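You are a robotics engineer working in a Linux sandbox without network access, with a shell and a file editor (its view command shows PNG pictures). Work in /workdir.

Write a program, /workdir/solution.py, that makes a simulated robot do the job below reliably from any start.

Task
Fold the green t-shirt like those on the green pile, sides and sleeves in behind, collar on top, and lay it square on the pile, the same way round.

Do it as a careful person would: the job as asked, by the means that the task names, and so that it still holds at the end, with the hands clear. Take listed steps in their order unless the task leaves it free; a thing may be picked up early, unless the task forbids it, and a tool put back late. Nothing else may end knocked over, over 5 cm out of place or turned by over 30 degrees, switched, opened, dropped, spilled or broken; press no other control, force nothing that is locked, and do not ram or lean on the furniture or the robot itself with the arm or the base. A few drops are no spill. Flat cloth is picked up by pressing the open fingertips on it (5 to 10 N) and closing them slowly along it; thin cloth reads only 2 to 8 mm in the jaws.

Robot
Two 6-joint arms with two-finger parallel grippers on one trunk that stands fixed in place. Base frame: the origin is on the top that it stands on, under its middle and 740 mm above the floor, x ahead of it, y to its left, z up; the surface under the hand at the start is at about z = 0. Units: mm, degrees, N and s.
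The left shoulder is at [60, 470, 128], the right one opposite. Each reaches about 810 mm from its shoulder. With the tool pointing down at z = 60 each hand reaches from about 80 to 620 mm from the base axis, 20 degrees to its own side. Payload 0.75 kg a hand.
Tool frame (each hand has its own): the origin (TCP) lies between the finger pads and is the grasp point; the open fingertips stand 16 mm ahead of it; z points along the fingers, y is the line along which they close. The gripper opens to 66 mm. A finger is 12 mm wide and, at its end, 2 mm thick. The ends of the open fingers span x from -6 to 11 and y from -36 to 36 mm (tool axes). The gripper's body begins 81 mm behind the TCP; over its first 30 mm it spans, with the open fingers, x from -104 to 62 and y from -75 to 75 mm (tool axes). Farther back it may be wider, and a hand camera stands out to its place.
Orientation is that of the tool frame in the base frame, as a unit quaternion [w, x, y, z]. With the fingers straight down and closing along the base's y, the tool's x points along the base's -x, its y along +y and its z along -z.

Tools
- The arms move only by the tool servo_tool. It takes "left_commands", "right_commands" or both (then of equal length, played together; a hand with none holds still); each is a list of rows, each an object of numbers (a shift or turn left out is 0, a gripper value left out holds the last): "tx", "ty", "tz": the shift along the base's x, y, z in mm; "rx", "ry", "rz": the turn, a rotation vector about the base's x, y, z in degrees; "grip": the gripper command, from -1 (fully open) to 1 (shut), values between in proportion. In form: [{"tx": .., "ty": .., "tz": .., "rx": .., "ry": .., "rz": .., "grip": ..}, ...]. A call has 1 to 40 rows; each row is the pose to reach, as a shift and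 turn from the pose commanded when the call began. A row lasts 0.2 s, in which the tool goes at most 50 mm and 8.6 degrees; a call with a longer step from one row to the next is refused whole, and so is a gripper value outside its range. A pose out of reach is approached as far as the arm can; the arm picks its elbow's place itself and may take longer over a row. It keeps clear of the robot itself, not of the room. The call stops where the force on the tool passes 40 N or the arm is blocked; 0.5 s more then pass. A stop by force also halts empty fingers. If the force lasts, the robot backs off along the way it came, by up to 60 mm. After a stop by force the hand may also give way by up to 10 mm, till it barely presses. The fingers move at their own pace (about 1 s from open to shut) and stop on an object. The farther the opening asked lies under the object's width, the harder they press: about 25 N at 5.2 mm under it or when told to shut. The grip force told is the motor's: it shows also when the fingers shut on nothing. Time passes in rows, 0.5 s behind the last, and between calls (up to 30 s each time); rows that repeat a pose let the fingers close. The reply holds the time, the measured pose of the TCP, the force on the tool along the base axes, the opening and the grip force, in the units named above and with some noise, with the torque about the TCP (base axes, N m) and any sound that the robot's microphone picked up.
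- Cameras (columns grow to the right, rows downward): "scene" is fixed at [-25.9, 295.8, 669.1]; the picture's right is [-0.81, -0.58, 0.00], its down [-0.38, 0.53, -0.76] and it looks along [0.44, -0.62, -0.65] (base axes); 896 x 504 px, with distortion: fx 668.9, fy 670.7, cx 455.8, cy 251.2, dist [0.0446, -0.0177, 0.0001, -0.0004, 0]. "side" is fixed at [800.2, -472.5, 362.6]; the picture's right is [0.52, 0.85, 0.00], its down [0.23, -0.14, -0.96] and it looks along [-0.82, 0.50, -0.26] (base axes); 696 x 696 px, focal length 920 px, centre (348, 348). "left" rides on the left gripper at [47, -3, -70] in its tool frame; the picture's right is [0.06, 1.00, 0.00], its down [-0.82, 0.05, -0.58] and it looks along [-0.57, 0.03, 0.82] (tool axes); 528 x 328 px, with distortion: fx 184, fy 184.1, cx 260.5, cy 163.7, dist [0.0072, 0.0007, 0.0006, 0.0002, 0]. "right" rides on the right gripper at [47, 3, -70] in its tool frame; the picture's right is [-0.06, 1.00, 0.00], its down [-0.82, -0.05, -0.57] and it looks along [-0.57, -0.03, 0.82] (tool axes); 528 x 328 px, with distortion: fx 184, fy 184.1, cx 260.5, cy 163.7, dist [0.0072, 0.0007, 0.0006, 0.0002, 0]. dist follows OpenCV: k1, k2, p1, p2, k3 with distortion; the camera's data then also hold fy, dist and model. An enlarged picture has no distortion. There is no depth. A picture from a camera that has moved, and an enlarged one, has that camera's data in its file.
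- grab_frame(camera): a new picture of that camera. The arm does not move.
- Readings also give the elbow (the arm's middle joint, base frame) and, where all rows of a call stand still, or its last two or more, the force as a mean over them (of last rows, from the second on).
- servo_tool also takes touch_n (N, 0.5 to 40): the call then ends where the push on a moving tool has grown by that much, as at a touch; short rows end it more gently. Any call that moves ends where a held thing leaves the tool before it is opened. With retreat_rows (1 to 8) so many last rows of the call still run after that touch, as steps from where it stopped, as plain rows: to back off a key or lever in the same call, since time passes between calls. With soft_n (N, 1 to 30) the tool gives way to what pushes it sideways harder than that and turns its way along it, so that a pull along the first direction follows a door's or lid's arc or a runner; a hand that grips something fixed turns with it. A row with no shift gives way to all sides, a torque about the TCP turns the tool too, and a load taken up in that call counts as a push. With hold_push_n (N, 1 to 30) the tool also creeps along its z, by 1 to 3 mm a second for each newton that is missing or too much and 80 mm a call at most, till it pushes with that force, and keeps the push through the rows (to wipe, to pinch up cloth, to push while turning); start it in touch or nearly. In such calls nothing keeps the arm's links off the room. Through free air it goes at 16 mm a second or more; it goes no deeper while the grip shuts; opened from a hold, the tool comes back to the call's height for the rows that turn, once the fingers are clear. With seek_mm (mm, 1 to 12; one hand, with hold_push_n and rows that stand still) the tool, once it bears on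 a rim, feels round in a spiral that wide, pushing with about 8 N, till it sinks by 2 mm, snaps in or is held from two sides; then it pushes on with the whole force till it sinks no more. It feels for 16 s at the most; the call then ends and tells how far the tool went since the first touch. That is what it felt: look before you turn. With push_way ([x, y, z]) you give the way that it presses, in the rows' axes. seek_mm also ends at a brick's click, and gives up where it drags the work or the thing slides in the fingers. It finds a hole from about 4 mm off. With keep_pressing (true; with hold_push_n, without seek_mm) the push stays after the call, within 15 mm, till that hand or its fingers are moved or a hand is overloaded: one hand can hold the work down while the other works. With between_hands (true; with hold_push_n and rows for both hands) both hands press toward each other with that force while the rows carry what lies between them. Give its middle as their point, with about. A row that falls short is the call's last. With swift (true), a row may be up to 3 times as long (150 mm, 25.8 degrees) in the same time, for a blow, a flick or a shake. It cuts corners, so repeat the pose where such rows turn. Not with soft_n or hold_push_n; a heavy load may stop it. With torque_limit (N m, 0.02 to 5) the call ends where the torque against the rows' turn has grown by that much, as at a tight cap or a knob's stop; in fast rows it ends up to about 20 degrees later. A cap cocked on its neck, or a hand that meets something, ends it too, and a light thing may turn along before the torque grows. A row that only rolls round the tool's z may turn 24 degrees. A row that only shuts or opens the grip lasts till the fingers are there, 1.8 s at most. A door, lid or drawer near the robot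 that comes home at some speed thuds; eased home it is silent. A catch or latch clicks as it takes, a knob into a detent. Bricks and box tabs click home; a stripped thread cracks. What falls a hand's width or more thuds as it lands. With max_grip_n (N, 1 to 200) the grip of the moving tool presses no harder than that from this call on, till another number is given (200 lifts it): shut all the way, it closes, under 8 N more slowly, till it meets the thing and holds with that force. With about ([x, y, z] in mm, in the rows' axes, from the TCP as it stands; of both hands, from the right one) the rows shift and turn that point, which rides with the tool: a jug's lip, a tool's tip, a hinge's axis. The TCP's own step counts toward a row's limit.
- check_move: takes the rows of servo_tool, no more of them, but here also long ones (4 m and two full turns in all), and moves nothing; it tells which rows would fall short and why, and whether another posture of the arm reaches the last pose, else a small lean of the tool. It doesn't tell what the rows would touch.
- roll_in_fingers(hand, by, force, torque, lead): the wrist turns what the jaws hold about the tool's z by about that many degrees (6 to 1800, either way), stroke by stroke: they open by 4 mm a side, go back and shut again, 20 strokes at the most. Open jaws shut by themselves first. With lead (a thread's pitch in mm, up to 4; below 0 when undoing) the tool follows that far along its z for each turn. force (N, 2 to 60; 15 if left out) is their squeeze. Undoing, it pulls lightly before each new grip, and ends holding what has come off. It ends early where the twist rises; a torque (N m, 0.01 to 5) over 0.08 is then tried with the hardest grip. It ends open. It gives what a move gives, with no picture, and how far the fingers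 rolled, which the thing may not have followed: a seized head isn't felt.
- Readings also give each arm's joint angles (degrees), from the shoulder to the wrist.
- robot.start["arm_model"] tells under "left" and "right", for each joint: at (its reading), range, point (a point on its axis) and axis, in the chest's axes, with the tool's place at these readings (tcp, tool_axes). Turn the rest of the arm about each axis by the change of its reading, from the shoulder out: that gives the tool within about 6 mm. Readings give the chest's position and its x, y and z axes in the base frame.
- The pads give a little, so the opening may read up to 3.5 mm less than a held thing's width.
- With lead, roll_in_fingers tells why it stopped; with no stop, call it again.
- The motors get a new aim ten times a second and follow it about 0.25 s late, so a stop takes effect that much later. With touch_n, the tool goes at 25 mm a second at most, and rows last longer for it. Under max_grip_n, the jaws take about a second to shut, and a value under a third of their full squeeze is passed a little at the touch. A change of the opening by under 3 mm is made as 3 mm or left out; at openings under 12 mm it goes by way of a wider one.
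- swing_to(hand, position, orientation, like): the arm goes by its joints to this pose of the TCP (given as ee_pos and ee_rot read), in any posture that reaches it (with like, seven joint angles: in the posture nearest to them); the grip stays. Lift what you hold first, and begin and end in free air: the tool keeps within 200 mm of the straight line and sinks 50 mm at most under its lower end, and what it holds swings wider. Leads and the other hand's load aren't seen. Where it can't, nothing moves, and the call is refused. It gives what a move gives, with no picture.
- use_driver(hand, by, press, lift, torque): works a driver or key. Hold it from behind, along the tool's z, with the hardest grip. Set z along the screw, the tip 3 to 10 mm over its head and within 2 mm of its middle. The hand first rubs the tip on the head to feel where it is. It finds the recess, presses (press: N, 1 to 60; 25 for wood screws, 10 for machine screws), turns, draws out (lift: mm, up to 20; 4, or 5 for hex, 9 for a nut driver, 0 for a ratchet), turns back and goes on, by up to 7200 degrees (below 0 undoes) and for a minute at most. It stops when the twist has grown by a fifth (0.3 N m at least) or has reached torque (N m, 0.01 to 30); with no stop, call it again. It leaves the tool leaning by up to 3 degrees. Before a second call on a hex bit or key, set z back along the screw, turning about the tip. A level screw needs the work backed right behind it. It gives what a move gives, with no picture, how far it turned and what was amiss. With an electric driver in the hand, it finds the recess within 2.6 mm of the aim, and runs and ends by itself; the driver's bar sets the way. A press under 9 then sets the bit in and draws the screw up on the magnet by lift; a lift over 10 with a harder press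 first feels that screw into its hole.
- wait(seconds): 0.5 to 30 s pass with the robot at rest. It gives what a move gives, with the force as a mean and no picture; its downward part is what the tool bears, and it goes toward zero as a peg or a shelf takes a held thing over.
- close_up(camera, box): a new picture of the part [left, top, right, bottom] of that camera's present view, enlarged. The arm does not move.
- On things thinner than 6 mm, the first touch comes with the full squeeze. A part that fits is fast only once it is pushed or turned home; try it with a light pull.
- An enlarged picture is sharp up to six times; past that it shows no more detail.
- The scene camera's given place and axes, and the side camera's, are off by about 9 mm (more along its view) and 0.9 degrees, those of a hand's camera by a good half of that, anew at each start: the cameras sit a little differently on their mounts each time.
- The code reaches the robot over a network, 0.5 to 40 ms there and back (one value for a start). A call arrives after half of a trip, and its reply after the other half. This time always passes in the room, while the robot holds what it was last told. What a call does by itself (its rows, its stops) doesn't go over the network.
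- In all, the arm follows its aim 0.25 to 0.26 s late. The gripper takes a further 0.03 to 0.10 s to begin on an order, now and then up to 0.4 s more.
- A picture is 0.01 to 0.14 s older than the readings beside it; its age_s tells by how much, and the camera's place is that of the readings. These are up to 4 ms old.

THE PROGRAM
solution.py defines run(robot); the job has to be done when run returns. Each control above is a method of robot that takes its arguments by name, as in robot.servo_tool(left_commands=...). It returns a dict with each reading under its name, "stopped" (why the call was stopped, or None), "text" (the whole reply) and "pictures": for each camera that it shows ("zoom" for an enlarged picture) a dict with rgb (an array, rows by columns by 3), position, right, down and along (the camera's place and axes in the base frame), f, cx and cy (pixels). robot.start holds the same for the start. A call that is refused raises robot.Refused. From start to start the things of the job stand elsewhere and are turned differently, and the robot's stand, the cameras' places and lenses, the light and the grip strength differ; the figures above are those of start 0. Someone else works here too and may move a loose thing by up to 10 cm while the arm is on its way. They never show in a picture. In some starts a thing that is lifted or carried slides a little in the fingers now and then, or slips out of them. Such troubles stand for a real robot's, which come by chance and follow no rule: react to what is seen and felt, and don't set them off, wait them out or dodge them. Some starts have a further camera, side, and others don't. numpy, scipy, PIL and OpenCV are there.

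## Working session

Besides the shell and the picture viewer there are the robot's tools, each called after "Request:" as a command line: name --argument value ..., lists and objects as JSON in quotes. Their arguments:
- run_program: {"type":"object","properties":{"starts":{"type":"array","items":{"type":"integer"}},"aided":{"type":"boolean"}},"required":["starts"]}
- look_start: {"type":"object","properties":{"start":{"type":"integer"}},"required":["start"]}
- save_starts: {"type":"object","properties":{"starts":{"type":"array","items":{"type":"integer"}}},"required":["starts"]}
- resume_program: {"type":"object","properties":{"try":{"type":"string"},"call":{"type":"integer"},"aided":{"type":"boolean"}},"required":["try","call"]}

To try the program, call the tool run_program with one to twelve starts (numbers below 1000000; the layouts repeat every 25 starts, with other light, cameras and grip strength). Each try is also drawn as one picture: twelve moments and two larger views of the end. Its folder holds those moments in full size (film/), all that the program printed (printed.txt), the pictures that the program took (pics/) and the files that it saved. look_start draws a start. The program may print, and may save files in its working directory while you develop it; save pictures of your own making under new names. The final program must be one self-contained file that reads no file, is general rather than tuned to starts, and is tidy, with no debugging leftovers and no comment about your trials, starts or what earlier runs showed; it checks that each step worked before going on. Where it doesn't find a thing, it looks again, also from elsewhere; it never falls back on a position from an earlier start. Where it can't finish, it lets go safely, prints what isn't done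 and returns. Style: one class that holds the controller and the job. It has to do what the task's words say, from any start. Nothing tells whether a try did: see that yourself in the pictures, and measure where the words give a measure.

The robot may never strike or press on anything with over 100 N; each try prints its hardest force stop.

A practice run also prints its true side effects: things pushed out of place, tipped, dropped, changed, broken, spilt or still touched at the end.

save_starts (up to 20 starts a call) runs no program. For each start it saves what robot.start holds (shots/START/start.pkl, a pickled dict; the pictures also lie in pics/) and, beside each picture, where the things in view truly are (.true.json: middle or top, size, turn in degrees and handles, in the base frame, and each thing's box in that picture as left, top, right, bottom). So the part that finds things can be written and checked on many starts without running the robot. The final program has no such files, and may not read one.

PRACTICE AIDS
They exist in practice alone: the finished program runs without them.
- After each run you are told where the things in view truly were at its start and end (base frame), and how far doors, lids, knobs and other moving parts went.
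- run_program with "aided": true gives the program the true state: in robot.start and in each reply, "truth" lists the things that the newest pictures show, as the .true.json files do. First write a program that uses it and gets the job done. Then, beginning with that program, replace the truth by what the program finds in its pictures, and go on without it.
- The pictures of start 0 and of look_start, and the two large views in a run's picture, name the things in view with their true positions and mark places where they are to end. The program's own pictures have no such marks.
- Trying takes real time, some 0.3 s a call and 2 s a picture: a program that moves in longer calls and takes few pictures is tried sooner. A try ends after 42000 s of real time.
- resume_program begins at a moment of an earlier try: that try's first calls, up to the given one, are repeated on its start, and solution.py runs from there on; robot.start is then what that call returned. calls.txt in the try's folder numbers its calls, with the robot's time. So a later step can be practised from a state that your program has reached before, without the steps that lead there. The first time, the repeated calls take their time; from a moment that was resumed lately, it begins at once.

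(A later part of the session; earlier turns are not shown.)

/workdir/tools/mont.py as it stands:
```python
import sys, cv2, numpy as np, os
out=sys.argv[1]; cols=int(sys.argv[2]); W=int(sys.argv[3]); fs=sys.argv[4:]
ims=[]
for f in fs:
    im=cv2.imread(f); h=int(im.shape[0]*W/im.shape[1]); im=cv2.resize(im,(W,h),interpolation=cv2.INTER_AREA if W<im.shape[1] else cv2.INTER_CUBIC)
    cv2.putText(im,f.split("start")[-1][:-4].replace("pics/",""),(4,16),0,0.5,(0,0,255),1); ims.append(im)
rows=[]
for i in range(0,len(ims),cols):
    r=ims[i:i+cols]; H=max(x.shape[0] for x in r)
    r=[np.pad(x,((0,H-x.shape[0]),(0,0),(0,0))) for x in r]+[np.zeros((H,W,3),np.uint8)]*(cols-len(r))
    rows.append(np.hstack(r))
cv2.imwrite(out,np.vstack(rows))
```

```bash
cd /workdir && cat src/wrap.py exp/e15.py; cat tools/f.sh; ls runs
```

```text
import time, pickle, traceback
KEYS=[[349.7, 44.3, 202.4, 337.1, -355.2, 282.4], [287.6, -1.8, 202.2, 315.2, -275.2, 276.9], [287.0, 4.0, 202.8, 380.7, -318.0, 260.4], [350.3, 35.0, 202.0, 339.0, -306.9, 238.0], [286.9, 14.3, 203.2, 370.0, -401.0, 259.8], [287.0, 2.2, 202.9, 380.8, -380.4, 274.3], [350.4, 28.9, 202.4, 346.1, -355.7, 312.7], [287.1, 6.7, 202.7, 353.1, -309.9, 266.0], [286.8, -3.4, 202.6, 425.6, -399.9, 232.8], [349.1, 48.6, 202.5, 332.4, -253.4, 273.7], [287.7, -1.4, 202.6, 334.8, -330.4, 242.3], [347.8, 53.7, 202.5, 307.2, -284.1, 323.8], [287.2, -8.3, 202.3, 311.7, -341.6, 252.4], [287.0, -6.9, 202.1, 316.4, -330.4, 268.6], [350.2, 32.2, 202.4, 324.4, -264.7, 261.8], [349.9, 39.8, 202.7, 306.4, -285.2, 321.6], [348.6, 45.4, 202.4, 383.7, -422.2, 277.4], [346.9, 57.8, 202.8, 358.3, -397.4, 227.0], [286.7, -1.8, 201.9, 352.3, -291.8, 255.1], [351.3, 23.4, 202.6, 273.7, -225.4, 306.4], [347.6, 54.5, 202.7, 314.1, -276.2, 326.8], [348.3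, 48.8, 202.8, 340.9, -353.2, 238.6], [287.3, 0.4, 202.2, 395.4, -436.1, 227.2], [350.6, 25.0, 202.3, 425.0, -426.7, 236.0], [287.1, 15.7, 202.8, 311.0, -280.0, 303.4]]
def start_no(robot):
    import os,re
    m=re.search(r'start_?(\d+)',os.getcwd()); print('cwd',os.getcwd())
    if m: return int(m.group(1))
    k=[*robot.start['left_ee_pos'],*robot.start['right_ee_pos']]
    return int(np.argmin(np.linalg.norm(np.array(KEYS)-k,axis=1)))
class Dev(ShirtFolder):
    def __init__(s,robot):
        super().__init__(robot); s.t0=time.time(); s.f=open('log.txt','w'); s.k=0; s.aided='truth' in robot.start; s.views=[]
    def log(s,*a):
        with np.printoptions(precision=1,suppress=True,linewidth=200): print(*a,file=s.f,flush=True)
    def play(s,rows,grips=None,**o):
        ok=super().play(rows,grips,**o); L=s.state
        for h in rows:
            s.log(f"t={L['clock']:.1f} n={len(rows[h])}",h[0],'want',np.array(rows[h][-1]),'err',s.where(h)-rows[h][-1],'F',L[h+'_force'],'w',L[h+'_width'],L[h+'_finger_force'],'j',np.round(L[h+'_joint angles'][4:]).astype(int),(L['stopped'] or '')[:90])
        ex=[l for l in L['text'].split('\n') if not l.startswith(('clock','left_','right_','chest','stops so far','left joints','right joints'))]
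        if ex: s.log('   TEXT',' | '.join(ex)[:300])
        return ok
    def look(s,hand):
        r=s.robot.grab_frame(camera=hand); s.truth=r.get('truth',[]); s.view=s.view_of(hand,r['pictures'][hand])
        s.views.append((s.view,{h:e.copy() for h,e in s.errors.items()},s.truth)); return s.view
    def save(s,name,im): s.k+=1; cv2.imwrite(f'v{s.k:02d}_{name}.jpg',im[...,::-1])
    def zoom(s,name,h,box=(180,50,348,190)): s.save(name+'_zoom',s.robot.close_up(camera=h,box=list(box))['pictures']['zoom']['rgb'])
    def shot(s,name,*cams):
        for c in cams:
            if c in s.robot.start['pictures']: r=s.robot.grab_frame(camera=c); s.save(f'{name}_{c}',r['pictures'][c]['rgb']); s.truth=r.get('truth',[])
    def piles(s): return sorted([t for t in s.truth if t['name'].startswith('folded')],key=lambda t:-t['centre'][2])
    def tell(s,name):
        for t in s.truth:
            if t['name']=='green t-shirt':
                s.log('  TRUTH',name,t['own_corners'],t['neck'],t['top_z'])
                if name in('on','sm','pat','end') and s.piles():
                    p=s.piles()[0]; f=lambda q:np.round((np.array(q)[...,:2]-p['centre'][:2])@s.axes(p['yaw']-90).T)
                    s.log('  REL',name,' '.join(f'{a:.0f},{b:.0f}' for a,b in f(t['corners'])),'mid',f(t['centre']),'neck',f(t['neck']),t['neck'][2],'top',t['top_z'],'low',f(s.piles()[-1]['centre']))
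        if name in('pile','end'): s.log('  PILE',name,[(t['centre'][:2],t['yaw']-90) for t in s.piles()])
    def plan(s,name,mid,heading,z,hl,hw,ref=None):
        im=s.plan_view(s.view,s.grid(np.array(mid,float),heading+180,hl,hw,1.),z)[0].copy()
        if ref: cv2.rectangle(im,(int(hw-ref[1]/2),int(hl-ref[0]/2)),(int(hw+ref[1]/2),int(hl+ref[0]/2)),(255,80,0),1)
        s.save(name+'_top',im)
    stage=None
    def inspect(s,hand,middle,heading,height,what):
        b=super().inspect(hand,middle,heading,height,what)
        name=s.stage if what!='pile' or height>(s.top or 99) else 'pile'
        s.log('BOX',name,b.middle,round(b.heading,1),'L',round(b.length,1),'W',round(b.width,1),'fill',round(len(b.points)*4/b.length/b.width,3),'collar',round(s.collar_lead(b),1),'top',s.top)
        P=s.piles() if what=='pile' else []
        m,a=(P[0]['centre'][:2],P[0]['yaw']-90) if P else (b.middle,b.heading)
        s.plan(name,m,a,height,150,140,(229,189)); s.tell(name)
        if name in('sm','pat'): s.shot(name,'side')
        return b
    def overlook(s,hand):
        v=super().overlook(hand); name=s.stage
        s.log('OVER',name,s.shirt[:3],v['matched']); s.tell(name)
        if name in('L','R'): s.plan(name,s.shirt[:2],s.shirt[2],7,260,290 if name=='L' else 150)
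        s.stage='again'
        return v
    def swing_over(s,hand,*a):
        s.log('SWING',hand,np.array(a)); super().swing_over(hand,*a); s.stage=hand[0].upper()
    def carry_hem(s,b,least):
        s.log('STRIP',b.middle,round(b.heading,1),'L',round(b.length,1),'W',np.array([np.ptp(s.extent(b,1,a,a+8)) for a in range(-185,200,64)]))
        s.stage='H'; return super().carry_hem(b,least)
    def turn_round(s): s.stage='S'; super().turn_round(); s.stage='S2'
    def top_of(s,b): t=super().top_of(b); s.log('TOP',t); return t
    def smooth(s,*a): super().smooth(*a); s.stage='sm'
    def push_pile(s,*a):
        if s.stage in('sm','pat'): s.stage='end'
        return super().push_pile(*a)
    def survey_shirt(s):
        super().survey_shirt(); s.log('shirt',s.shirt,[v[0].get('matched') for v in s.views])
    def trial(s):
        try: s.work()
        except Exception: s.log(traceback.format_exc()); print(traceback.format_exc()[-300:])
        pickle.dump(s.views,open('views.pkl','wb'))
class V(Dev):
    fail=None
    def holds(s,least):
        ok=super().holds(least)
        if s.fail==least: s.fail=None; s.log('FORCED',least); return False
        if not ok: s.log('WEAK',least)
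        return ok
def run(robot):
    global HEM_SHORT,FOLD_STROKE
    s=V(robot); var=start_no(robot)%12
    HEM_SHORT=[20,30][var%2]; FOLD_STROKE=[(78,50),(92,50),(85,28)][var%3]
    s.fail={6:1.5,7:5.4,8:2.5,9:1.5,10:5.4,11:0.5}.get(var)
    s.log('VAR',var,HEM_SHORT,FOLD_STROKE,s.fail)
    s.trial()
f(){ r=$1; n=$2; for d in $(ls -d /workdir/runs/${r}_start* | sort -t t -k3 -n); do ls $d/v*_$n.jpg 2>/dev/null; done; }
002_start1
004_start0
005_start0
005_start1
005_start2
005_start3
006_start0
006_start1
006_start2
006_start3
006_start4
006_start5
007_start0
007_start1
007_start3
007_start4
007_start5
008_start0
008_start1
008_start2
008_start3
008_start4
008_start5
008_start6
008_start7
009_start0
009_start1
009_start10
009_start11
009_start2
009_start3
009_start4
009_start5
009_start6
009_start7
009_start8
009_start9
010_start0
010_start1
010_start2
010_start3
010_start4
010_start5
010_start6
010_start7
010_start8
010_start9
011_start2
011_start4
011_start6
012_start0
012_start1
012_start2
012_start3
012_start4
012_start5
012_start6
012_start7
012_start8
013_start0
013_start1
013_start2
013_start3
013_start4
013_start5
013_start6
013_start7
013_start8
014_start0
014_start1
014_start10
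014_start11
014_start2
014_start3
014_start4
014_start5
014_start6
014_start7
014_start8
014_start9
015_start0
015_start1
015_start10
015_start11
015_start2
015_start3
015_start4
015_start5
015_start6
015_start7
015_start8
015_start9
016_start37
016_start38
016_start39
016_start40
016_start41
016_start42
016_start43
016_start44
016_start45
016_start46
016_start47
016_start48
017_start50
017_start51
017_start52
017_start53
017_start54
017_start55
017_start56
017_start57
017_start58
017_start59
017_start60
017_start61
```

Request:
run_program --starts '[62,63,64,65,66,67,68,69,70,71,72,73]' --aided true

```text
start 62: the program ran to its end; ended at 254 s after 152 calls; force stops 0; side effects: none; picture: runs/018_start62/film.png
truly, at the start (base frame, mm): green t-shirt middle [279.0, -100.0, 2.0], its own corners (two of the hem, then the upper outer ends) [[510.0, 67.0, 2.0], [510.0, -266.0, 2.0], [164.0, -352.0, 3.0], [164.0, 152.0, 3.0]], the middle of its top edge [76.0, -100.0, 2.0], 100% lying open; folded green t-shirt middle [389.0, 244.0, 31.0], turned 103.0 degrees; folded green t-shirt middle [386.0, 246.0, 10.0], turned 100.0 degrees
truly, at the end (base frame, mm): green t-shirt middle [395.0, 255.0, 54.0], its own corners (two of the hem, then the upper outer ends) [[315.0, 199.0, 47.0], [286.0, 262.0, 50.0], [404.0, 228.0, 47.0], [392.0, 275.0, 51.0]], the middle of its top edge [294.0, 222.0, 47.0], 27% lying open; folded green t-shirt middle [383.0, 253.0, 31.0], turned 104.0 degrees; folded green t-shirt middle [380.0, 246.0, 10.0], turned 101.0 degrees
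cwd /workdir/runs/018_start62
The shirt lies folded on the pile.

start 63: the program ran to its end; ended at 234 s after 142 calls; force stops 0; side effects: none; picture: runs/018_start63/film.png
truly, at the start (base frame, mm): green t-shirt middle [279.0, -100.0, 2.0], its own corners (two of the hem, then the upper outer ends) [[510.0, 67.0, 2.0], [511.0, -266.0, 2.0], [164.0, -352.0, 3.0], [164.0, 153.0, 3.0]], the middle of its top edge [76.0, -100.0, 2.0], 100% lying open; folded green t-shirt middle [296.0, 381.0, 31.0], turned 73.0 degrees; folded green t-shirt middle [301.0, 388.0, 10.0], turned 70.0 degrees
truly, at the end (base frame, mm): green t-shirt middle [328.0, 366.0, 54.0], its own corners (two of the hem, then the upper outer ends) [[231.0, 383.0, 48.0], [250.0, 434.0, 51.0], [284.0, 333.0, 51.0], [318.0, 422.0, 54.0]], the middle of its top edge [236.0, 422.0, 46.0], 27% lying open; folded green t-shirt middle [326.0, 376.0, 31.0], turned 70.0 degrees; folded green t-shirt middle [325.0, 373.0, 10.0], turned 68.0 degrees
cwd /workdir/runs/018_start63
The shirt lies folded on the pile.

start 64: the program ran to its end; ended at 227 s after 142 calls; force stops 0; side effects: none; picture: runs/018_start64/film.png
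truly, at the start (base frame, mm): green t-shirt middle [279.0, -100.0, 2.0], its own corners (two of the hem, then the upper outer ends) [[510.0, 67.0, 2.0], [510.0, -266.0, 2.0], [164.0, -352.0, 3.0], [164.0, 152.0, 3.0]], the middle of its top edge [76.0, -100.0, 2.0], 100% lying open; folded green t-shirt middle [314.0, 266.0, 31.0], turned 88.0 degrees; folded green t-shirt middle [316.0, 277.0, 10.0], turned 85.0 degrees
truly, at the end (base frame, mm): green t-shirt middle [316.0, 264.0, 52.0], its own corners (two of the hem, then the upper outer ends) [[198.0, 227.0, 53.0], [204.0, 327.0, 55.0], [302.0, 233.0, 47.0], [301.0, 304.0, 51.0]], the middle of its top edge [242.0, 276.0, 49.0], 28% lying open; folded green t-shirt middle [307.0, 272.0, 31.0], turned 87.0 degrees; folded green t-shirt middle [305.0, 270.0, 10.0], turned 85.0 degrees
cwd /workdir/runs/018_start64
The shirt lies folded on the pile.

start 65: the program ran to its end; ended at 232 s after 142 calls; force stops 0; side effects: none; picture: runs/018_start65/film.png
truly, at the start (base frame, mm): green t-shirt middle [279.0, -100.0, 2.0], its own corners (two of the hem, then the upper outer ends) [[510.0, 67.0, 2.0], [510.0, -266.0, 2.0], [164.0, -352.0, 3.0], [164.0, 152.0, 3.0]], the middle of its top edge [76.0, -100.0, 2.0], 100% lying open; folded green t-shirt middle [287.0, 329.0, 31.0], turned 74.0 degrees; folded green t-shirt middle [292.0, 337.0, 10.0], turned 72.0 degrees
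truly, at the end (base frame, mm): green t-shirt middle [311.0, 313.0, 53.0], its own corners (two of the hem, then the upper outer ends) [[209.0, 321.0, 47.0], [231.0, 399.0, 52.0], [276.0, 288.0, 50.0], [313.0, 318.0, 52.0]], the middle of its top edge [203.0, 343.0, 43.0], 27% lying open; folded green t-shirt middle [300.0, 335.0, 31.0], turned 75.0 degrees; folded green t-shirt middle [298.0, 327.0, 10.0], turned 72.0 degrees
cwd /workdir/runs/018_start65
The shirt lies folded on the pile.

start 66: the program ran to its end; ended at 267 s after 154 calls; force stops 0; side effects: none; picture: runs/018_start66/film.png
truly, at the start (base frame, mm): green t-shirt middle [279.0, -100.0, 2.0], its own corners (two of the hem, then the upper outer ends) [[510.0, 67.0, 2.0], [511.0, -266.0, 2.0], [164.0, -352.0, 3.0], [164.0, 153.0, 3.0]], the middle of its top edge [76.0, -100.0, 2.0], 100% lying open; folded green t-shirt middle [376.0, 331.0, 31.0], turned 108.0 degrees; folded green t-shirt middle [374.0, 336.0, 10.0], turned 106.0 degrees
truly, at the end (base frame, mm): green t-shirt middle [387.0, 343.0, 53.0], its own corners (two of the hem, then the upper outer ends) [[311.0, 287.0, 53.0], [278.0, 343.0, 48.0], [387.0, 288.0, 51.0], [368.0, 362.0, 51.0]], the middle of its top edge [284.0, 311.0, 44.0], 27% lying open; folded green t-shirt middle [374.0, 335.0, 31.0], turned 106.0 degrees; folded green t-shirt middle [372.0, 333.0, 10.0], turned 105.0 degrees
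cwd /workdir/runs/018_start66
The shirt lies folded on the pile.

start 67: the program ran to its end; ended at 253 s after 149 calls; force stops 0; side effects: none; picture: runs/018_start67/film.png
truly, at the start (base frame, mm): green t-shirt middle [279.0, -100.0, 2.0], its own corners (two of the hem, then the upper outer ends) [[510.0, 67.0, 2.0], [510.0, -266.0, 2.0], [164.0, -352.0, 3.0], [164.0, 152.0, 3.0]], the middle of its top edge [76.0, -100.0, 2.0], 100% lying open; folded green t-shirt middle [360.0, 307.0, 31.0], turned 96.0 degrees; folded green t-shirt middle [358.0, 311.0, 10.0], turned 93.0 degrees
truly, at the end (base frame, mm): green t-shirt middle [350.0, 313.0, 54.0], its own corners (two of the hem, then the upper outer ends) [[263.0, 258.0, 50.0], [242.0, 330.0, 55.0], [346.0, 266.0, 47.0], [341.0, 354.0, 52.0]], the middle of its top edge [249.0, 299.0, 51.0], 27% lying open; folded green t-shirt middle [340.0, 306.0, 31.0], turned 96.0 degrees; folded green t-shirt middle [338.0, 304.0, 10.0], turned 94.0 degrees
cwd /workdir/runs/018_start67
The shirt lies folded on the pile.

start 68: the program ran to its end; ended at 253 s after 150 calls; force stops 0; side effects: none; picture: runs/018_start68/film.png
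truly, at the start (base frame, mm): green t-shirt middle [279.0, -100.0, 2.0], its own corners (two of the hem, then the upper outer ends) [[510.0, 67.0, 2.0], [510.0, -266.0, 2.0], [164.0, -352.0, 3.0], [164.0, 152.0, 3.0]], the middle of its top edge [76.0, -100.0, 2.0], 100% lying open; folded green t-shirt middle [400.0, 289.0, 31.0], turned 96.0 degrees; folded green t-shirt middle [398.0, 293.0, 10.0], turned 94.0 degrees
truly, at the end (base frame, mm): green t-shirt middle [412.0, 293.0, 52.0], its own corners (two of the hem, then the upper outer ends) [[309.0, 218.0, 50.0], [293.0, 326.0, 50.0], [410.0, 243.0, 49.0], [411.0, 329.0, 51.0]], the middle of its top edge [308.0, 271.0, 49.0], 28% lying open; folded green t-shirt middle [395.0, 293.0, 31.0], turned 97.0 degrees; folded green t-shirt middle [392.0, 287.0, 10.0], turned 95.0 degrees
cwd /workdir/runs/018_start68
The shirt lies folded on the pile.

start 69: the program ran to its end; ended at 302 s after 174 calls; force stops 0; side effects: none; picture: runs/018_start69/film.png
truly, at the start (base frame, mm): green t-shirt middle [279.0, -100.0, 2.0], its own corners (two of the hem, then the upper outer ends) [[510.0, 67.0, 2.0], [510.0, -266.0, 2.0], [164.0, -352.0, 3.0], [164.0, 152.0, 3.0]], the middle of its top edge [76.0, -100.0, 2.0], 100% lying open; folded green t-shirt middle [350.0, 352.0, 31.0], turned 58.0 degrees; folded green t-shirt middle [357.0, 354.0, 10.0], turned 55.0 degrees
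truly, at the end (base frame, mm): green t-shirt middle [356.0, 353.0, 53.0], its own corners (two of the hem, then the upper outer ends) [[261.0, 349.0, 46.0], [291.0, 440.0, 51.0], [309.0, 323.0, 60.0], [347.0, 384.0, 51.0]], the middle of its top edge [255.0, 406.0, 43.0], 29% lying open; folded green t-shirt middle [336.0, 356.0, 31.0], turned 57.0 degrees; folded green t-shirt middle [338.0, 353.0, 10.0], turned 57.0 degrees
cwd /workdir/runs/018_start69
The shirt lies folded on the pile.

start 70: the program ran to its end; ended at 246 s after 149 calls; force stops 0; side effects: none; picture: runs/018_start70/film.png
truly, at the start (base frame, mm): green t-shirt middle [279.0, -100.0, 2.0], its own corners (two of the hem, then the upper outer ends) [[510.0, 67.0, 2.0], [510.0, -266.0, 2.0], [164.0, -352.0, 3.0], [164.0, 152.0, 3.0]], the middle of its top edge [76.0, -100.0, 2.0], 100% lying open; folded green t-shirt middle [320.0, 260.0, 31.0], turned 87.0 degrees; folded green t-shirt middle [322.0, 271.0, 10.0], turned 84.0 degrees
truly, at the end (base frame, mm): green t-shirt middle [306.0, 265.0, 55.0], its own corners (two of the hem, then the upper outer ends) [[202.0, 238.0, 55.0], [207.0, 281.0, 51.0], [295.0, 235.0, 47.0], [319.0, 266.0, 50.0]], the middle of its top edge [205.0, 250.0, 51.0], 25% lying open; folded green t-shirt middle [295.0, 258.0, 31.0], turned 86.0 degrees; folded green t-shirt middle [297.0, 264.0, 10.0], turned 84.0 degrees
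cwd /workdir/runs/018_start70
The shirt lies folded on the pile.

start 71: the program ran to its end; ended at 263 s after 152 calls; force stops 0; side effects: none; picture: runs/018_start71/film.png
truly, at the start (base frame, mm): green t-shirt middle [279.0, -100.0, 2.0], its own corners (two of the hem, then the upper outer ends) [[510.0, 67.0, 2.0], [511.0, -266.0, 2.0], [164.0, -352.0, 3.0], [164.0, 153.0, 3.0]], the middle of its top edge [76.0, -100.0, 2.0], 100% lying open; folded green t-shirt middle [261.0, 280.0, 31.0], turned 80.0 degrees; folded green t-shirt middle [264.0, 293.0, 10.0], turned 77.0 degrees
truly, at the end (base frame, mm): green t-shirt middle [280.0, 268.0, 52.0], its own corners (two of the hem, then the upper outer ends) [[177.0, 252.0, 47.0], [195.0, 343.0, 45.0], [235.0, 234.0, 53.0], [282.0, 323.0, 55.0]], the middle of its top edge [184.0, 283.0, 43.0], 28% lying open; folded green t-shirt middle [269.0, 289.0, 31.0], turned 81.0 degrees; folded green t-shirt middle [268.0, 289.0, 10.0], turned 78.0 degrees
cwd /workdir/runs/018_start71
The shirt lies folded on the pile.

start 72: the program ran to its end; ended at 277 s after 159 calls; force stops 0; side effects: none; picture: runs/018_start72/film.png
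truly, at the start (base frame, mm): green t-shirt middle [279.0, -100.0, 2.0], its own corners (two of the hem, then the upper outer ends) [[510.0, 67.0, 2.0], [511.0, -266.0, 2.0], [164.0, -352.0, 3.0], [164.0, 153.0, 3.0]], the middle of its top edge [76.0, -100.0, 2.0], 100% lying open; folded green t-shirt middle [338.0, 300.0, 31.0], turned 92.0 degrees; folded green t-shirt middle [338.0, 308.0, 10.0], turned 90.0 degrees
truly, at the end (base frame, mm): green t-shirt middle [359.0, 293.0, 54.0], its own corners (two of the hem, then the upper outer ends) [[261.0, 271.0, 50.0], [260.0, 321.0, 46.0], [333.0, 243.0, 55.0], [356.0, 299.0, 51.0]], the middle of its top edge [255.0, 274.0, 54.0], 25% lying open; folded green t-shirt middle [334.0, 301.0, 31.0], turned 92.0 degrees; folded green t-shirt middle [332.0, 300.0, 10.0], turned 90.0 degrees
cwd /workdir/runs/018_start72
The shirt lies folded on the pile.

start 73: the program ran to its end; ended at 235 s after 142 calls; force stops 0; side effects: none; picture: runs/018_start73/film.png
truly, at the start (base frame, mm): green t-shirt middle [279.0, -100.0, 2.0], its own corners (two of the hem, then the upper outer ends) [[510.0, 67.0, 2.0], [510.0, -266.0, 2.0], [164.0, -352.0, 3.0], [164.0, 152.0, 3.0]], the middle of its top edge [76.0, -100.0, 2.0], 100% lying open; folded green t-shirt middle [325.0, 319.0, 31.0], turned 75.0 degrees; folded green t-shirt middle [329.0, 327.0, 10.0], turned 72.0 degrees
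truly, at the end (base frame, mm): green t-shirt middle [330.0, 322.0, 52.0], its own corners (two of the hem, then the upper outer ends) [[221.0, 306.0, 46.0], [251.0, 394.0, 46.0], [297.0, 291.0, 47.0], [341.0, 362.0, 53.0]], the middle of its top edge [227.0, 354.0, 45.0], 29% lying open; folded green t-shirt middle [317.0, 325.0, 31.0], turned 74.0 degrees; folded green t-shirt middle [319.0, 325.0, 10.0], turned 72.0 degrees
cwd /workdir/runs/018_start73
The shirt lies folded on the pile.
```

```bash
cd /workdir && . tools/f.sh; for d in $(ls -d runs/018_*); do echo "== $d"; grep -E "VAR|FORCED|WEAK|TOP|REL|STRIP|BOX (sm|end|S2|H)|SWING" $d/log.txt | cut -c1-200; done; python3 tools/mont.py view/a.jpg 4 420 $(f 018 sm_top)
```

```text
== runs/018_start62
VAR 2 20 (85, 28) None
TOP 39.0
SWING left [-74.6 219.   92.5]
SWING right [-74.6 219.   92.5]
STRIP [290.5 -95.5] -1.3 L 456.0 W [183. 181. 177. 181. 183. 185. 189.]
BOX H [182.6 -93.1] -1.3 L 228.0 W 189.0 fill 0.937 collar -11.5 top 39.0
BOX S2 [ 260.7 -131.3] -3.0 L 221.8 W 191.2 fill 0.93 collar 10.1 top 39.0
WEAK 5.4
BOX S2 [ 263.2 -128.1] 2.5 L 220.2 W 191.2 fill 0.94 collar 9.1 top 39.0
BOX sm [399.4 128.9] 10.5 L 216.2 W 191.7 fill 0.724 collar -3.2 top 39.0
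  REL sm -91,86 -78,-102 112,-91 98,93 mid [12. -2.] neck [-92.  -9.] 45.0 top 77.0 low [-1.  1.]
BOX end [381.4 254.8] 14.5 L 216.3 W 189.4 fill 0.724 collar -2.4 top 39.0
  REL end -92,86 -88,-91 110,-90 97,93 mid [12. -1.] neck [-94.  -9.] 47.0 top 77.0 low [-5. -6.]
== runs/018_start63
VAR 3 30 (78, 50) None
TOP 39.0
SWING left [-75.1 217.6  92.5]
SWING right [-75.1 217.6  92.5]
STRIP [290. -92.] 0.5 L 451.9 W [189.  181.1 171.1 171.  171.  171.  169. ]
BOX H [183.9 -91.4] -0.5 L 231.7 W 183.5 fill 0.932 collar -9.5 top 39.0
BOX S2 [ 262.4 -129.2] -4.5 L 226.0 W 185.0 fill 0.93 collar 9.9 top 39.0
BOX sm [262.5 146.3] 0.5 L 221.7 W 188.3 fill 0.742 collar -5.2 top 39.0
  REL sm -79,101 -105,-83 84,-112 110,60 mid [ 5. -8.] neck [-100.   14.] 46.0 top 75.0 low [-2.  1.]
BOX end [313.6 373.4] -27.5 L 222.9 W 186.7 fill 0.739 collar -5.2 top 39.0
  REL end -104,-85 85,-111 109,61 -80,99 mid [ 5. -9.] neck [-100.   12.] 46.0 top 76.0 low [ 0. -3.]
== runs/018_start64
VAR 4 20 (92, 50) None
TOP 35.0
SWING left [-74.5 217.9  93.5]
SWING right [-74.5 217.9  93.5]
STRIP [299.8 -96.2] 0.7 L 463.5 W [191.1 189.1 183.  183.1 185.1 189.1 185.2]
BOX H [186.  -92.5] 2.7 L 224.6 W 197.5 fill 0.934 collar -9.1 top 35.0
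BOX S2 [ 253.2 -134.1] -3.0 L 219.5 W 196.8 fill 0.944 collar 9.2 top 35.0
BOX sm [306.  114.2] 11.0 L 218.2 W 198.8 fill 0.78 collar -2.6 top 35.0
  REL sm -96,88 -97,-106 100,-109 107,77 mid [ 8. -9.] neck [-65.  -2.] 49.0 top 74.0 low [-2.  2.]
BOX end [302.6 271.6] -3.5 L 220.2 W 196.7 fill 0.78 collar -3.0 top 35.0
  REL end -99,-103 100,-109 109,78 -94,91 mid [ 9. -8.] neck [-65.   1.] 49.0 top 74.0 low [-2. -2.]
== runs/018_start65
VAR 5 30 (85, 28) None
TOP 43.0
SWING left [-75.2 217.3  92.2]
SWING right [-75.2 217.3  92.2]
STRIP [ 293.8 -107.4] -0.1 L 455.0 W [179. 177. 169. 171. 173. 175. 179.]
BOX H [ 184.8 -112.9] 1.4 L 231.7 W 178.7 fill 0.944 collar -9.7 top 43.0
BOX S2 [ 257. -141.] 0.0 L 224.0 W 179.0 fill 0.941 collar 9.5 top 43.0
BOX sm [277.8 128.1] 6.0 L 224.2 W 187.6 fill 0.726 collar -5.4 top 43.0
  REL sm -77,87 -99,-100 101,-113 122,54 mid [ 16. -19.] neck [-96. -20.] 43.0 top 74.0 low [-2.  1.]
BOX end [305.1 317.1] -20.0 L 227.0 W 184.1 fill 0.729 collar -5.3 top 43.0
  REL end -101,-96 100,-114 123,53 -75,89 mid [ 16. -18.] neck [-96. -17.] 43.0 top 74.0 low [ 0. -8.]
== runs/018_start66
VAR 6 20 (78, 50) 1.5
TOP 43.0
SWING left [-75.6 218.2  92. ]
SWING right [-75.6 218.2  92. ]
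STRIP [292.9 -95.5] -0.2 L 454.0 W [177. 173. 169. 165. 165. 171. 175.]
FORCED 1.5
STRIP [292.9 -94.8] 0.8 L 447.9 W [177.  173.  169.  167.  165.1 169.1 173. ]
BOX H [183.2 -95.8] -2.2 L 231.0 W 176.6 fill 0.931 collar -10.1 top 43.0
BOX S2 [ 259.7 -128.3] -1.5 L 224.0 W 177.0 fill 0.928 collar 9.4 top 43.0
BOX sm [419.8 149.2] 11.5 L 222.6 W 182.9 fill 0.725 collar -3.0 top 43.0
  REL sm -95,88 -86,-86 115,-82 104,94 mid [15.  4.] neck [-93.   3.] 44.0 top 72.0 low [-2.  1.]
BOX end [375.7 342.8] 18.0 L 222.0 W 183.0 fill 0.724 collar -4.6 top 43.0
  REL end -97,86 -85,-86 116,-80 102,96 mid [15.  4.] neck [-93.   2.] 44.0 top 72.0 low [-2. -1.]
== runs/018_start67
VAR 7 30 (92, 50) 5.4
TOP 41.0
SWING left [-74.2 218.8  94.5]
SWING right [-74.2 218.8  94.5]
STRIP [ 294.9 -101.3] -1.5 L 454.0 W [185. 183. 177. 183. 183. 187. 187.]
BOX H [186.6 -95.5] -1.5 L 230.0 W 191.0 fill 0.926 collar -9.9 top 41.0
BOX S2 [ 260.6 -127.9] 1.0 L 220.0 W 189.0 fill 0.946 collar 10.8 top 41.0
FORCED 5.4
BOX S2 [ 260.8 -130.9] 0.0 L 217.7 W 189.4 fill 0.937 collar 8.0 top 41.0
BOX sm [377.8 152.2] 16.5 L 220.3 W 196.5 fill 0.726 collar -4.0 top 41.0
  REL sm -102,86 -86,-98 109,-78 97,101 mid [10.  5.] neck [-91.   2.] 51.0 top 78.0 low [-2.  0.]
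BOX end [342.6 306.5] 10.0 L 216.9 W 196.3 fill 0.745 collar -2.0 top 41.0
  REL end -103,86 -85,-98 110,-77 96,103 mid [11.  6.] neck [-91.   3.] 51.0 top 78.0 low [-2. -2.]
== runs/018_start68
VAR 8 20 (85, 28) 2.5
TOP 37.0
SWING left [-75.3 218.   94.5]
SWING right [-75.3 218.   94.5]
STRIP [296.2 -97.1] 0.3 L 459.7 W [177.1 179.1 179.  182.9 183.1 191.  193.3]
BOX H [181.  -95.3] 1.3 L 225.4 W 192.2 fill 0.938 collar -9.7 top 37.0
BOX S2 [ 258.5 -128. ] -2.5 L 220.0 W 194.0 fill 0.945 collar 9.4 top 37.0
FORCED 2.5
BOX S2 [ 259.3 -132.1] -2.5 L 218.0 W 197.0 fill 0.933 collar 8.3 top 37.0
BOX sm [418.5 125.7] 11.0 L 225.0 W 202.8 fill 0.76 collar -1.1 top 37.0
  REL sm -92,101 -91,-107 109,-93 108,94 mid [16. -3.] neck [-88. -11.] 49.0 top 73.0 low [-2.  1.]
BOX end [405.  292.8] 5.0 L 228.2 W 194.6 fill 0.752 collar -2.2 top 37.0
  REL end -92,101 -88,-103 109,-92 109,92 mid [17. -2.] neck [-89. -11.] 49.0 top 80.0 low [-4. -6.]
== runs/018_start69
VAR 9 30 (78, 50) 1.5
TOP 43.0
SWING left [-74.7 218.6  92.5]
SWING right [-74.7 218.6  92.5]
STRIP [ 293.  -101.4] -1.2 L 454.0 W [183. 183. 177. 183. 183. 187. 187.]
FORCED 1.5
STRIP [ 296.  -103.8] -0.2 L 450.2 W [183.1 183.  179.  185.  187.1 185.  177. ]
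BOX H [ 189.6 -103.7] -2.2 L 243.9 W 182.5 fill 0.941 collar -9.4 top 43.0
BOX S2 [ 261.1 -129.9] -1.5 L 234.0 W 183.0 fill 0.94 collar 10.9 top 43.0
WEAK 5.4
BOX S2 [ 261.1 -129.9] -1.5 L 232.0 W 185.0 fill 0.927 collar 8.5 top 43.0
WEAK 4.4
BOX S2 [ 261.2 -130. ] 0.5 L 231.6 W 186.5 fill 0.927 collar 7.8 top 43.0
BOX sm [313.8 152.1] 12.0 L 229.3 W 194.9 fill 0.733 collar -7.7 top 43.0
  REL sm -96,91 -82,-98 111,-77 105,110 mid [18.  8.] neck [-96.  -4.] 43.0 top 71.0 low [-2.  0.]
BOX end [350.3 355.1] -31.0 L 232.0 W 195.0 fill 0.723 collar -6.1 top 43.0
  REL end -83,-96 113,-76 107,110 -94,93 mid [18.  8.] neck [-95.  -2.] 43.0 top 71.0 low [ 3. -1.]
== runs/018_start70
VAR 10 20 (92, 50) 5.4
TOP 41.0
SWING left [-74.6 218.2  92.5]
SWING right [-74.6 218.2  92.5]
STRIP [ 287.4 -105.8] -0.2 L 454.0 W [179. 175. 171. 169. 171. 175. 175.]
BOX H [ 175.9 -106.5] -0.2 L 224.0 W 179.0 fill 0.931 collar -8.9 top 41.0
BOX S2 [ 259.2 -136.1] 3.0 L 215.3 W 180.6 fill 0.942 collar 8.3 top 41.0
FORCED 5.4
BOX S2 [ 260.2 -137. ] 3.0 L 214.0 W 179.0 fill 0.927 collar 7.0 top 41.0
BOX sm [312.9 143.6] 18.0 L 214.5 W 184.6 fill 0.714 collar -4.5 top 41.0
  REL sm -95,81 -91,-93 107,-68 86,106 mid [10.  7.] neck [-90. -14.] 52.0 top 79.0 low [-2.  1.]
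BOX end [289.7 261. ] 5.0 L 216.9 W 183.3 fill 0.714 collar -5.3 top 41.0
  REL end -97,79 -91,-93 108,-67 86,107 mid [10.  8.] neck [-89. -14.] 51.0 top 79.0 low [2. 6.]
== runs/018_start71
VAR 11 30 (85, 28) 0.5
TOP 41.0
SWING left [-75.9 216.4  92.9]
SWING right [-75.9 216.4  92.9]
STRIP [294.9 -97.1] 2.5 L 460.9 W [181.3 177.3 175.3 179.3 181.3 185.2 185.4]
FORCED 0.5
STRIP [283.3 -97. ] 3.5 L 432.2 W [183.4 179.8 177.3 180.8 183.5 185.2 161.4]
BOX H [ 181.2 -101.4] 8.5 L 235.2 W 183.0 fill 0.924 collar -8.7 top 41.0
BOX S2 [ 255.5 -131. ] -2.0 L 226.8 W 184.7 fill 0.93 collar 9.3 top 41.0
BOX sm [254.8 130.9] 5.5 L 230.5 W 193.3 fill 0.726 collar -3.5 top 41.0
  REL sm -85,76 -97,-105 104,-115 117,61 mid [ 13. -20.] neck [-82. -20.] 43.0 top 72.0 low [-3.  2.]
BOX end [269.6 276.9] -10.5 L 229.8 W 190.0 fill 0.739 collar -1.6 top 41.0
  REL end -93,-104 102,-114 119,61 -83,78 mid [ 14. -19.] neck [-83. -19.] 43.0 top 72.0 low [-1. -0.]
== runs/018_start72
VAR 0 20 (78, 50) None
TOP 41.0
SWING left [-74.7 217.8  93.1]
SWING right [-74.7 217.8  93.1]
STRIP [ 288.5 -101.6] 1.3 L 458.3 W [171.2 169.3 165.3 165.2 165.2 169.2 169. ]
BOX H [ 178.9 -103.1] 1.3 L 230.0 W 171.0 fill 0.94 collar -9.0 top 41.0
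BOX S2 [ 265.7 -132.2] 3.0 L 224.0 W 170.8 fill 0.932 collar 8.8 top 41.0
WEAK 5.4
BOX S2 [ 264.9 -136.3] 3.0 L 218.0 W 169.0 fill 0.944 collar 7.8 top 41.0
WEAK 4.4
BOX S2 [ 268.2 -139.1] 4.0 L 219.0 W 167.1 fill 0.933 collar 7.2 top 41.0
BOX sm [348.7 124.3] 8.5 L 232.6 W 182.2 fill 0.759 collar -3.3 top 41.0
  REL sm -87,72 -76,-96 130,-87 112,73 mid [ 25. -10.] neck [-79. -28.] 55.0 top 76.0 low [-2.  2.]
BOX end [341.3 290.4] 2.5 L 234.2 W 176.8 fill 0.757 collar -3.6 top 41.0
  REL end -85,75 -79,-91 129,-88 114,72 mid [25. -9.] neck [-80. -24.] 54.0 top 76.0 low [-2. -1.]
== runs/018_start73
VAR 1 30 (92, 50) None
TOP 41.0
SWING left [-74.3 219.4  92.5]
SWING right [-74.3 219.4  92.5]
STRIP [ 294.4 -100.4] -1.8 L 456.0 W [187. 187. 181. 183. 187. 191. 195.]
BOX H [190.5 -96.1] -1.8 L 232.0 W 195.0 fill 0.93 collar -10.7 top 41.0
BOX S2 [ 260.1 -133.8] -1.5 L 226.0 W 195.0 fill 0.935 collar 10.5 top 41.0
BOX sm [316.2 150. ] 10.0 L 224.0 W 199.0 fill 0.733 collar -6.6 top 41.0
  REL sm -89,99 -87,-99 108,-95 107,95 mid [14.  1.] neck [-95.   3.] 46.0 top 73.0 low [-2.  0.]
BOX end [328.  325.3] -17.5 L 222.6 W 198.8 fill 0.743 collar -4.7 top 41.0
  REL end -86,-100 109,-95 107,95 -88,97 mid [13.  1.] neck [-95.   3.] 45.0 top 74.0 low [2. 1.]
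```

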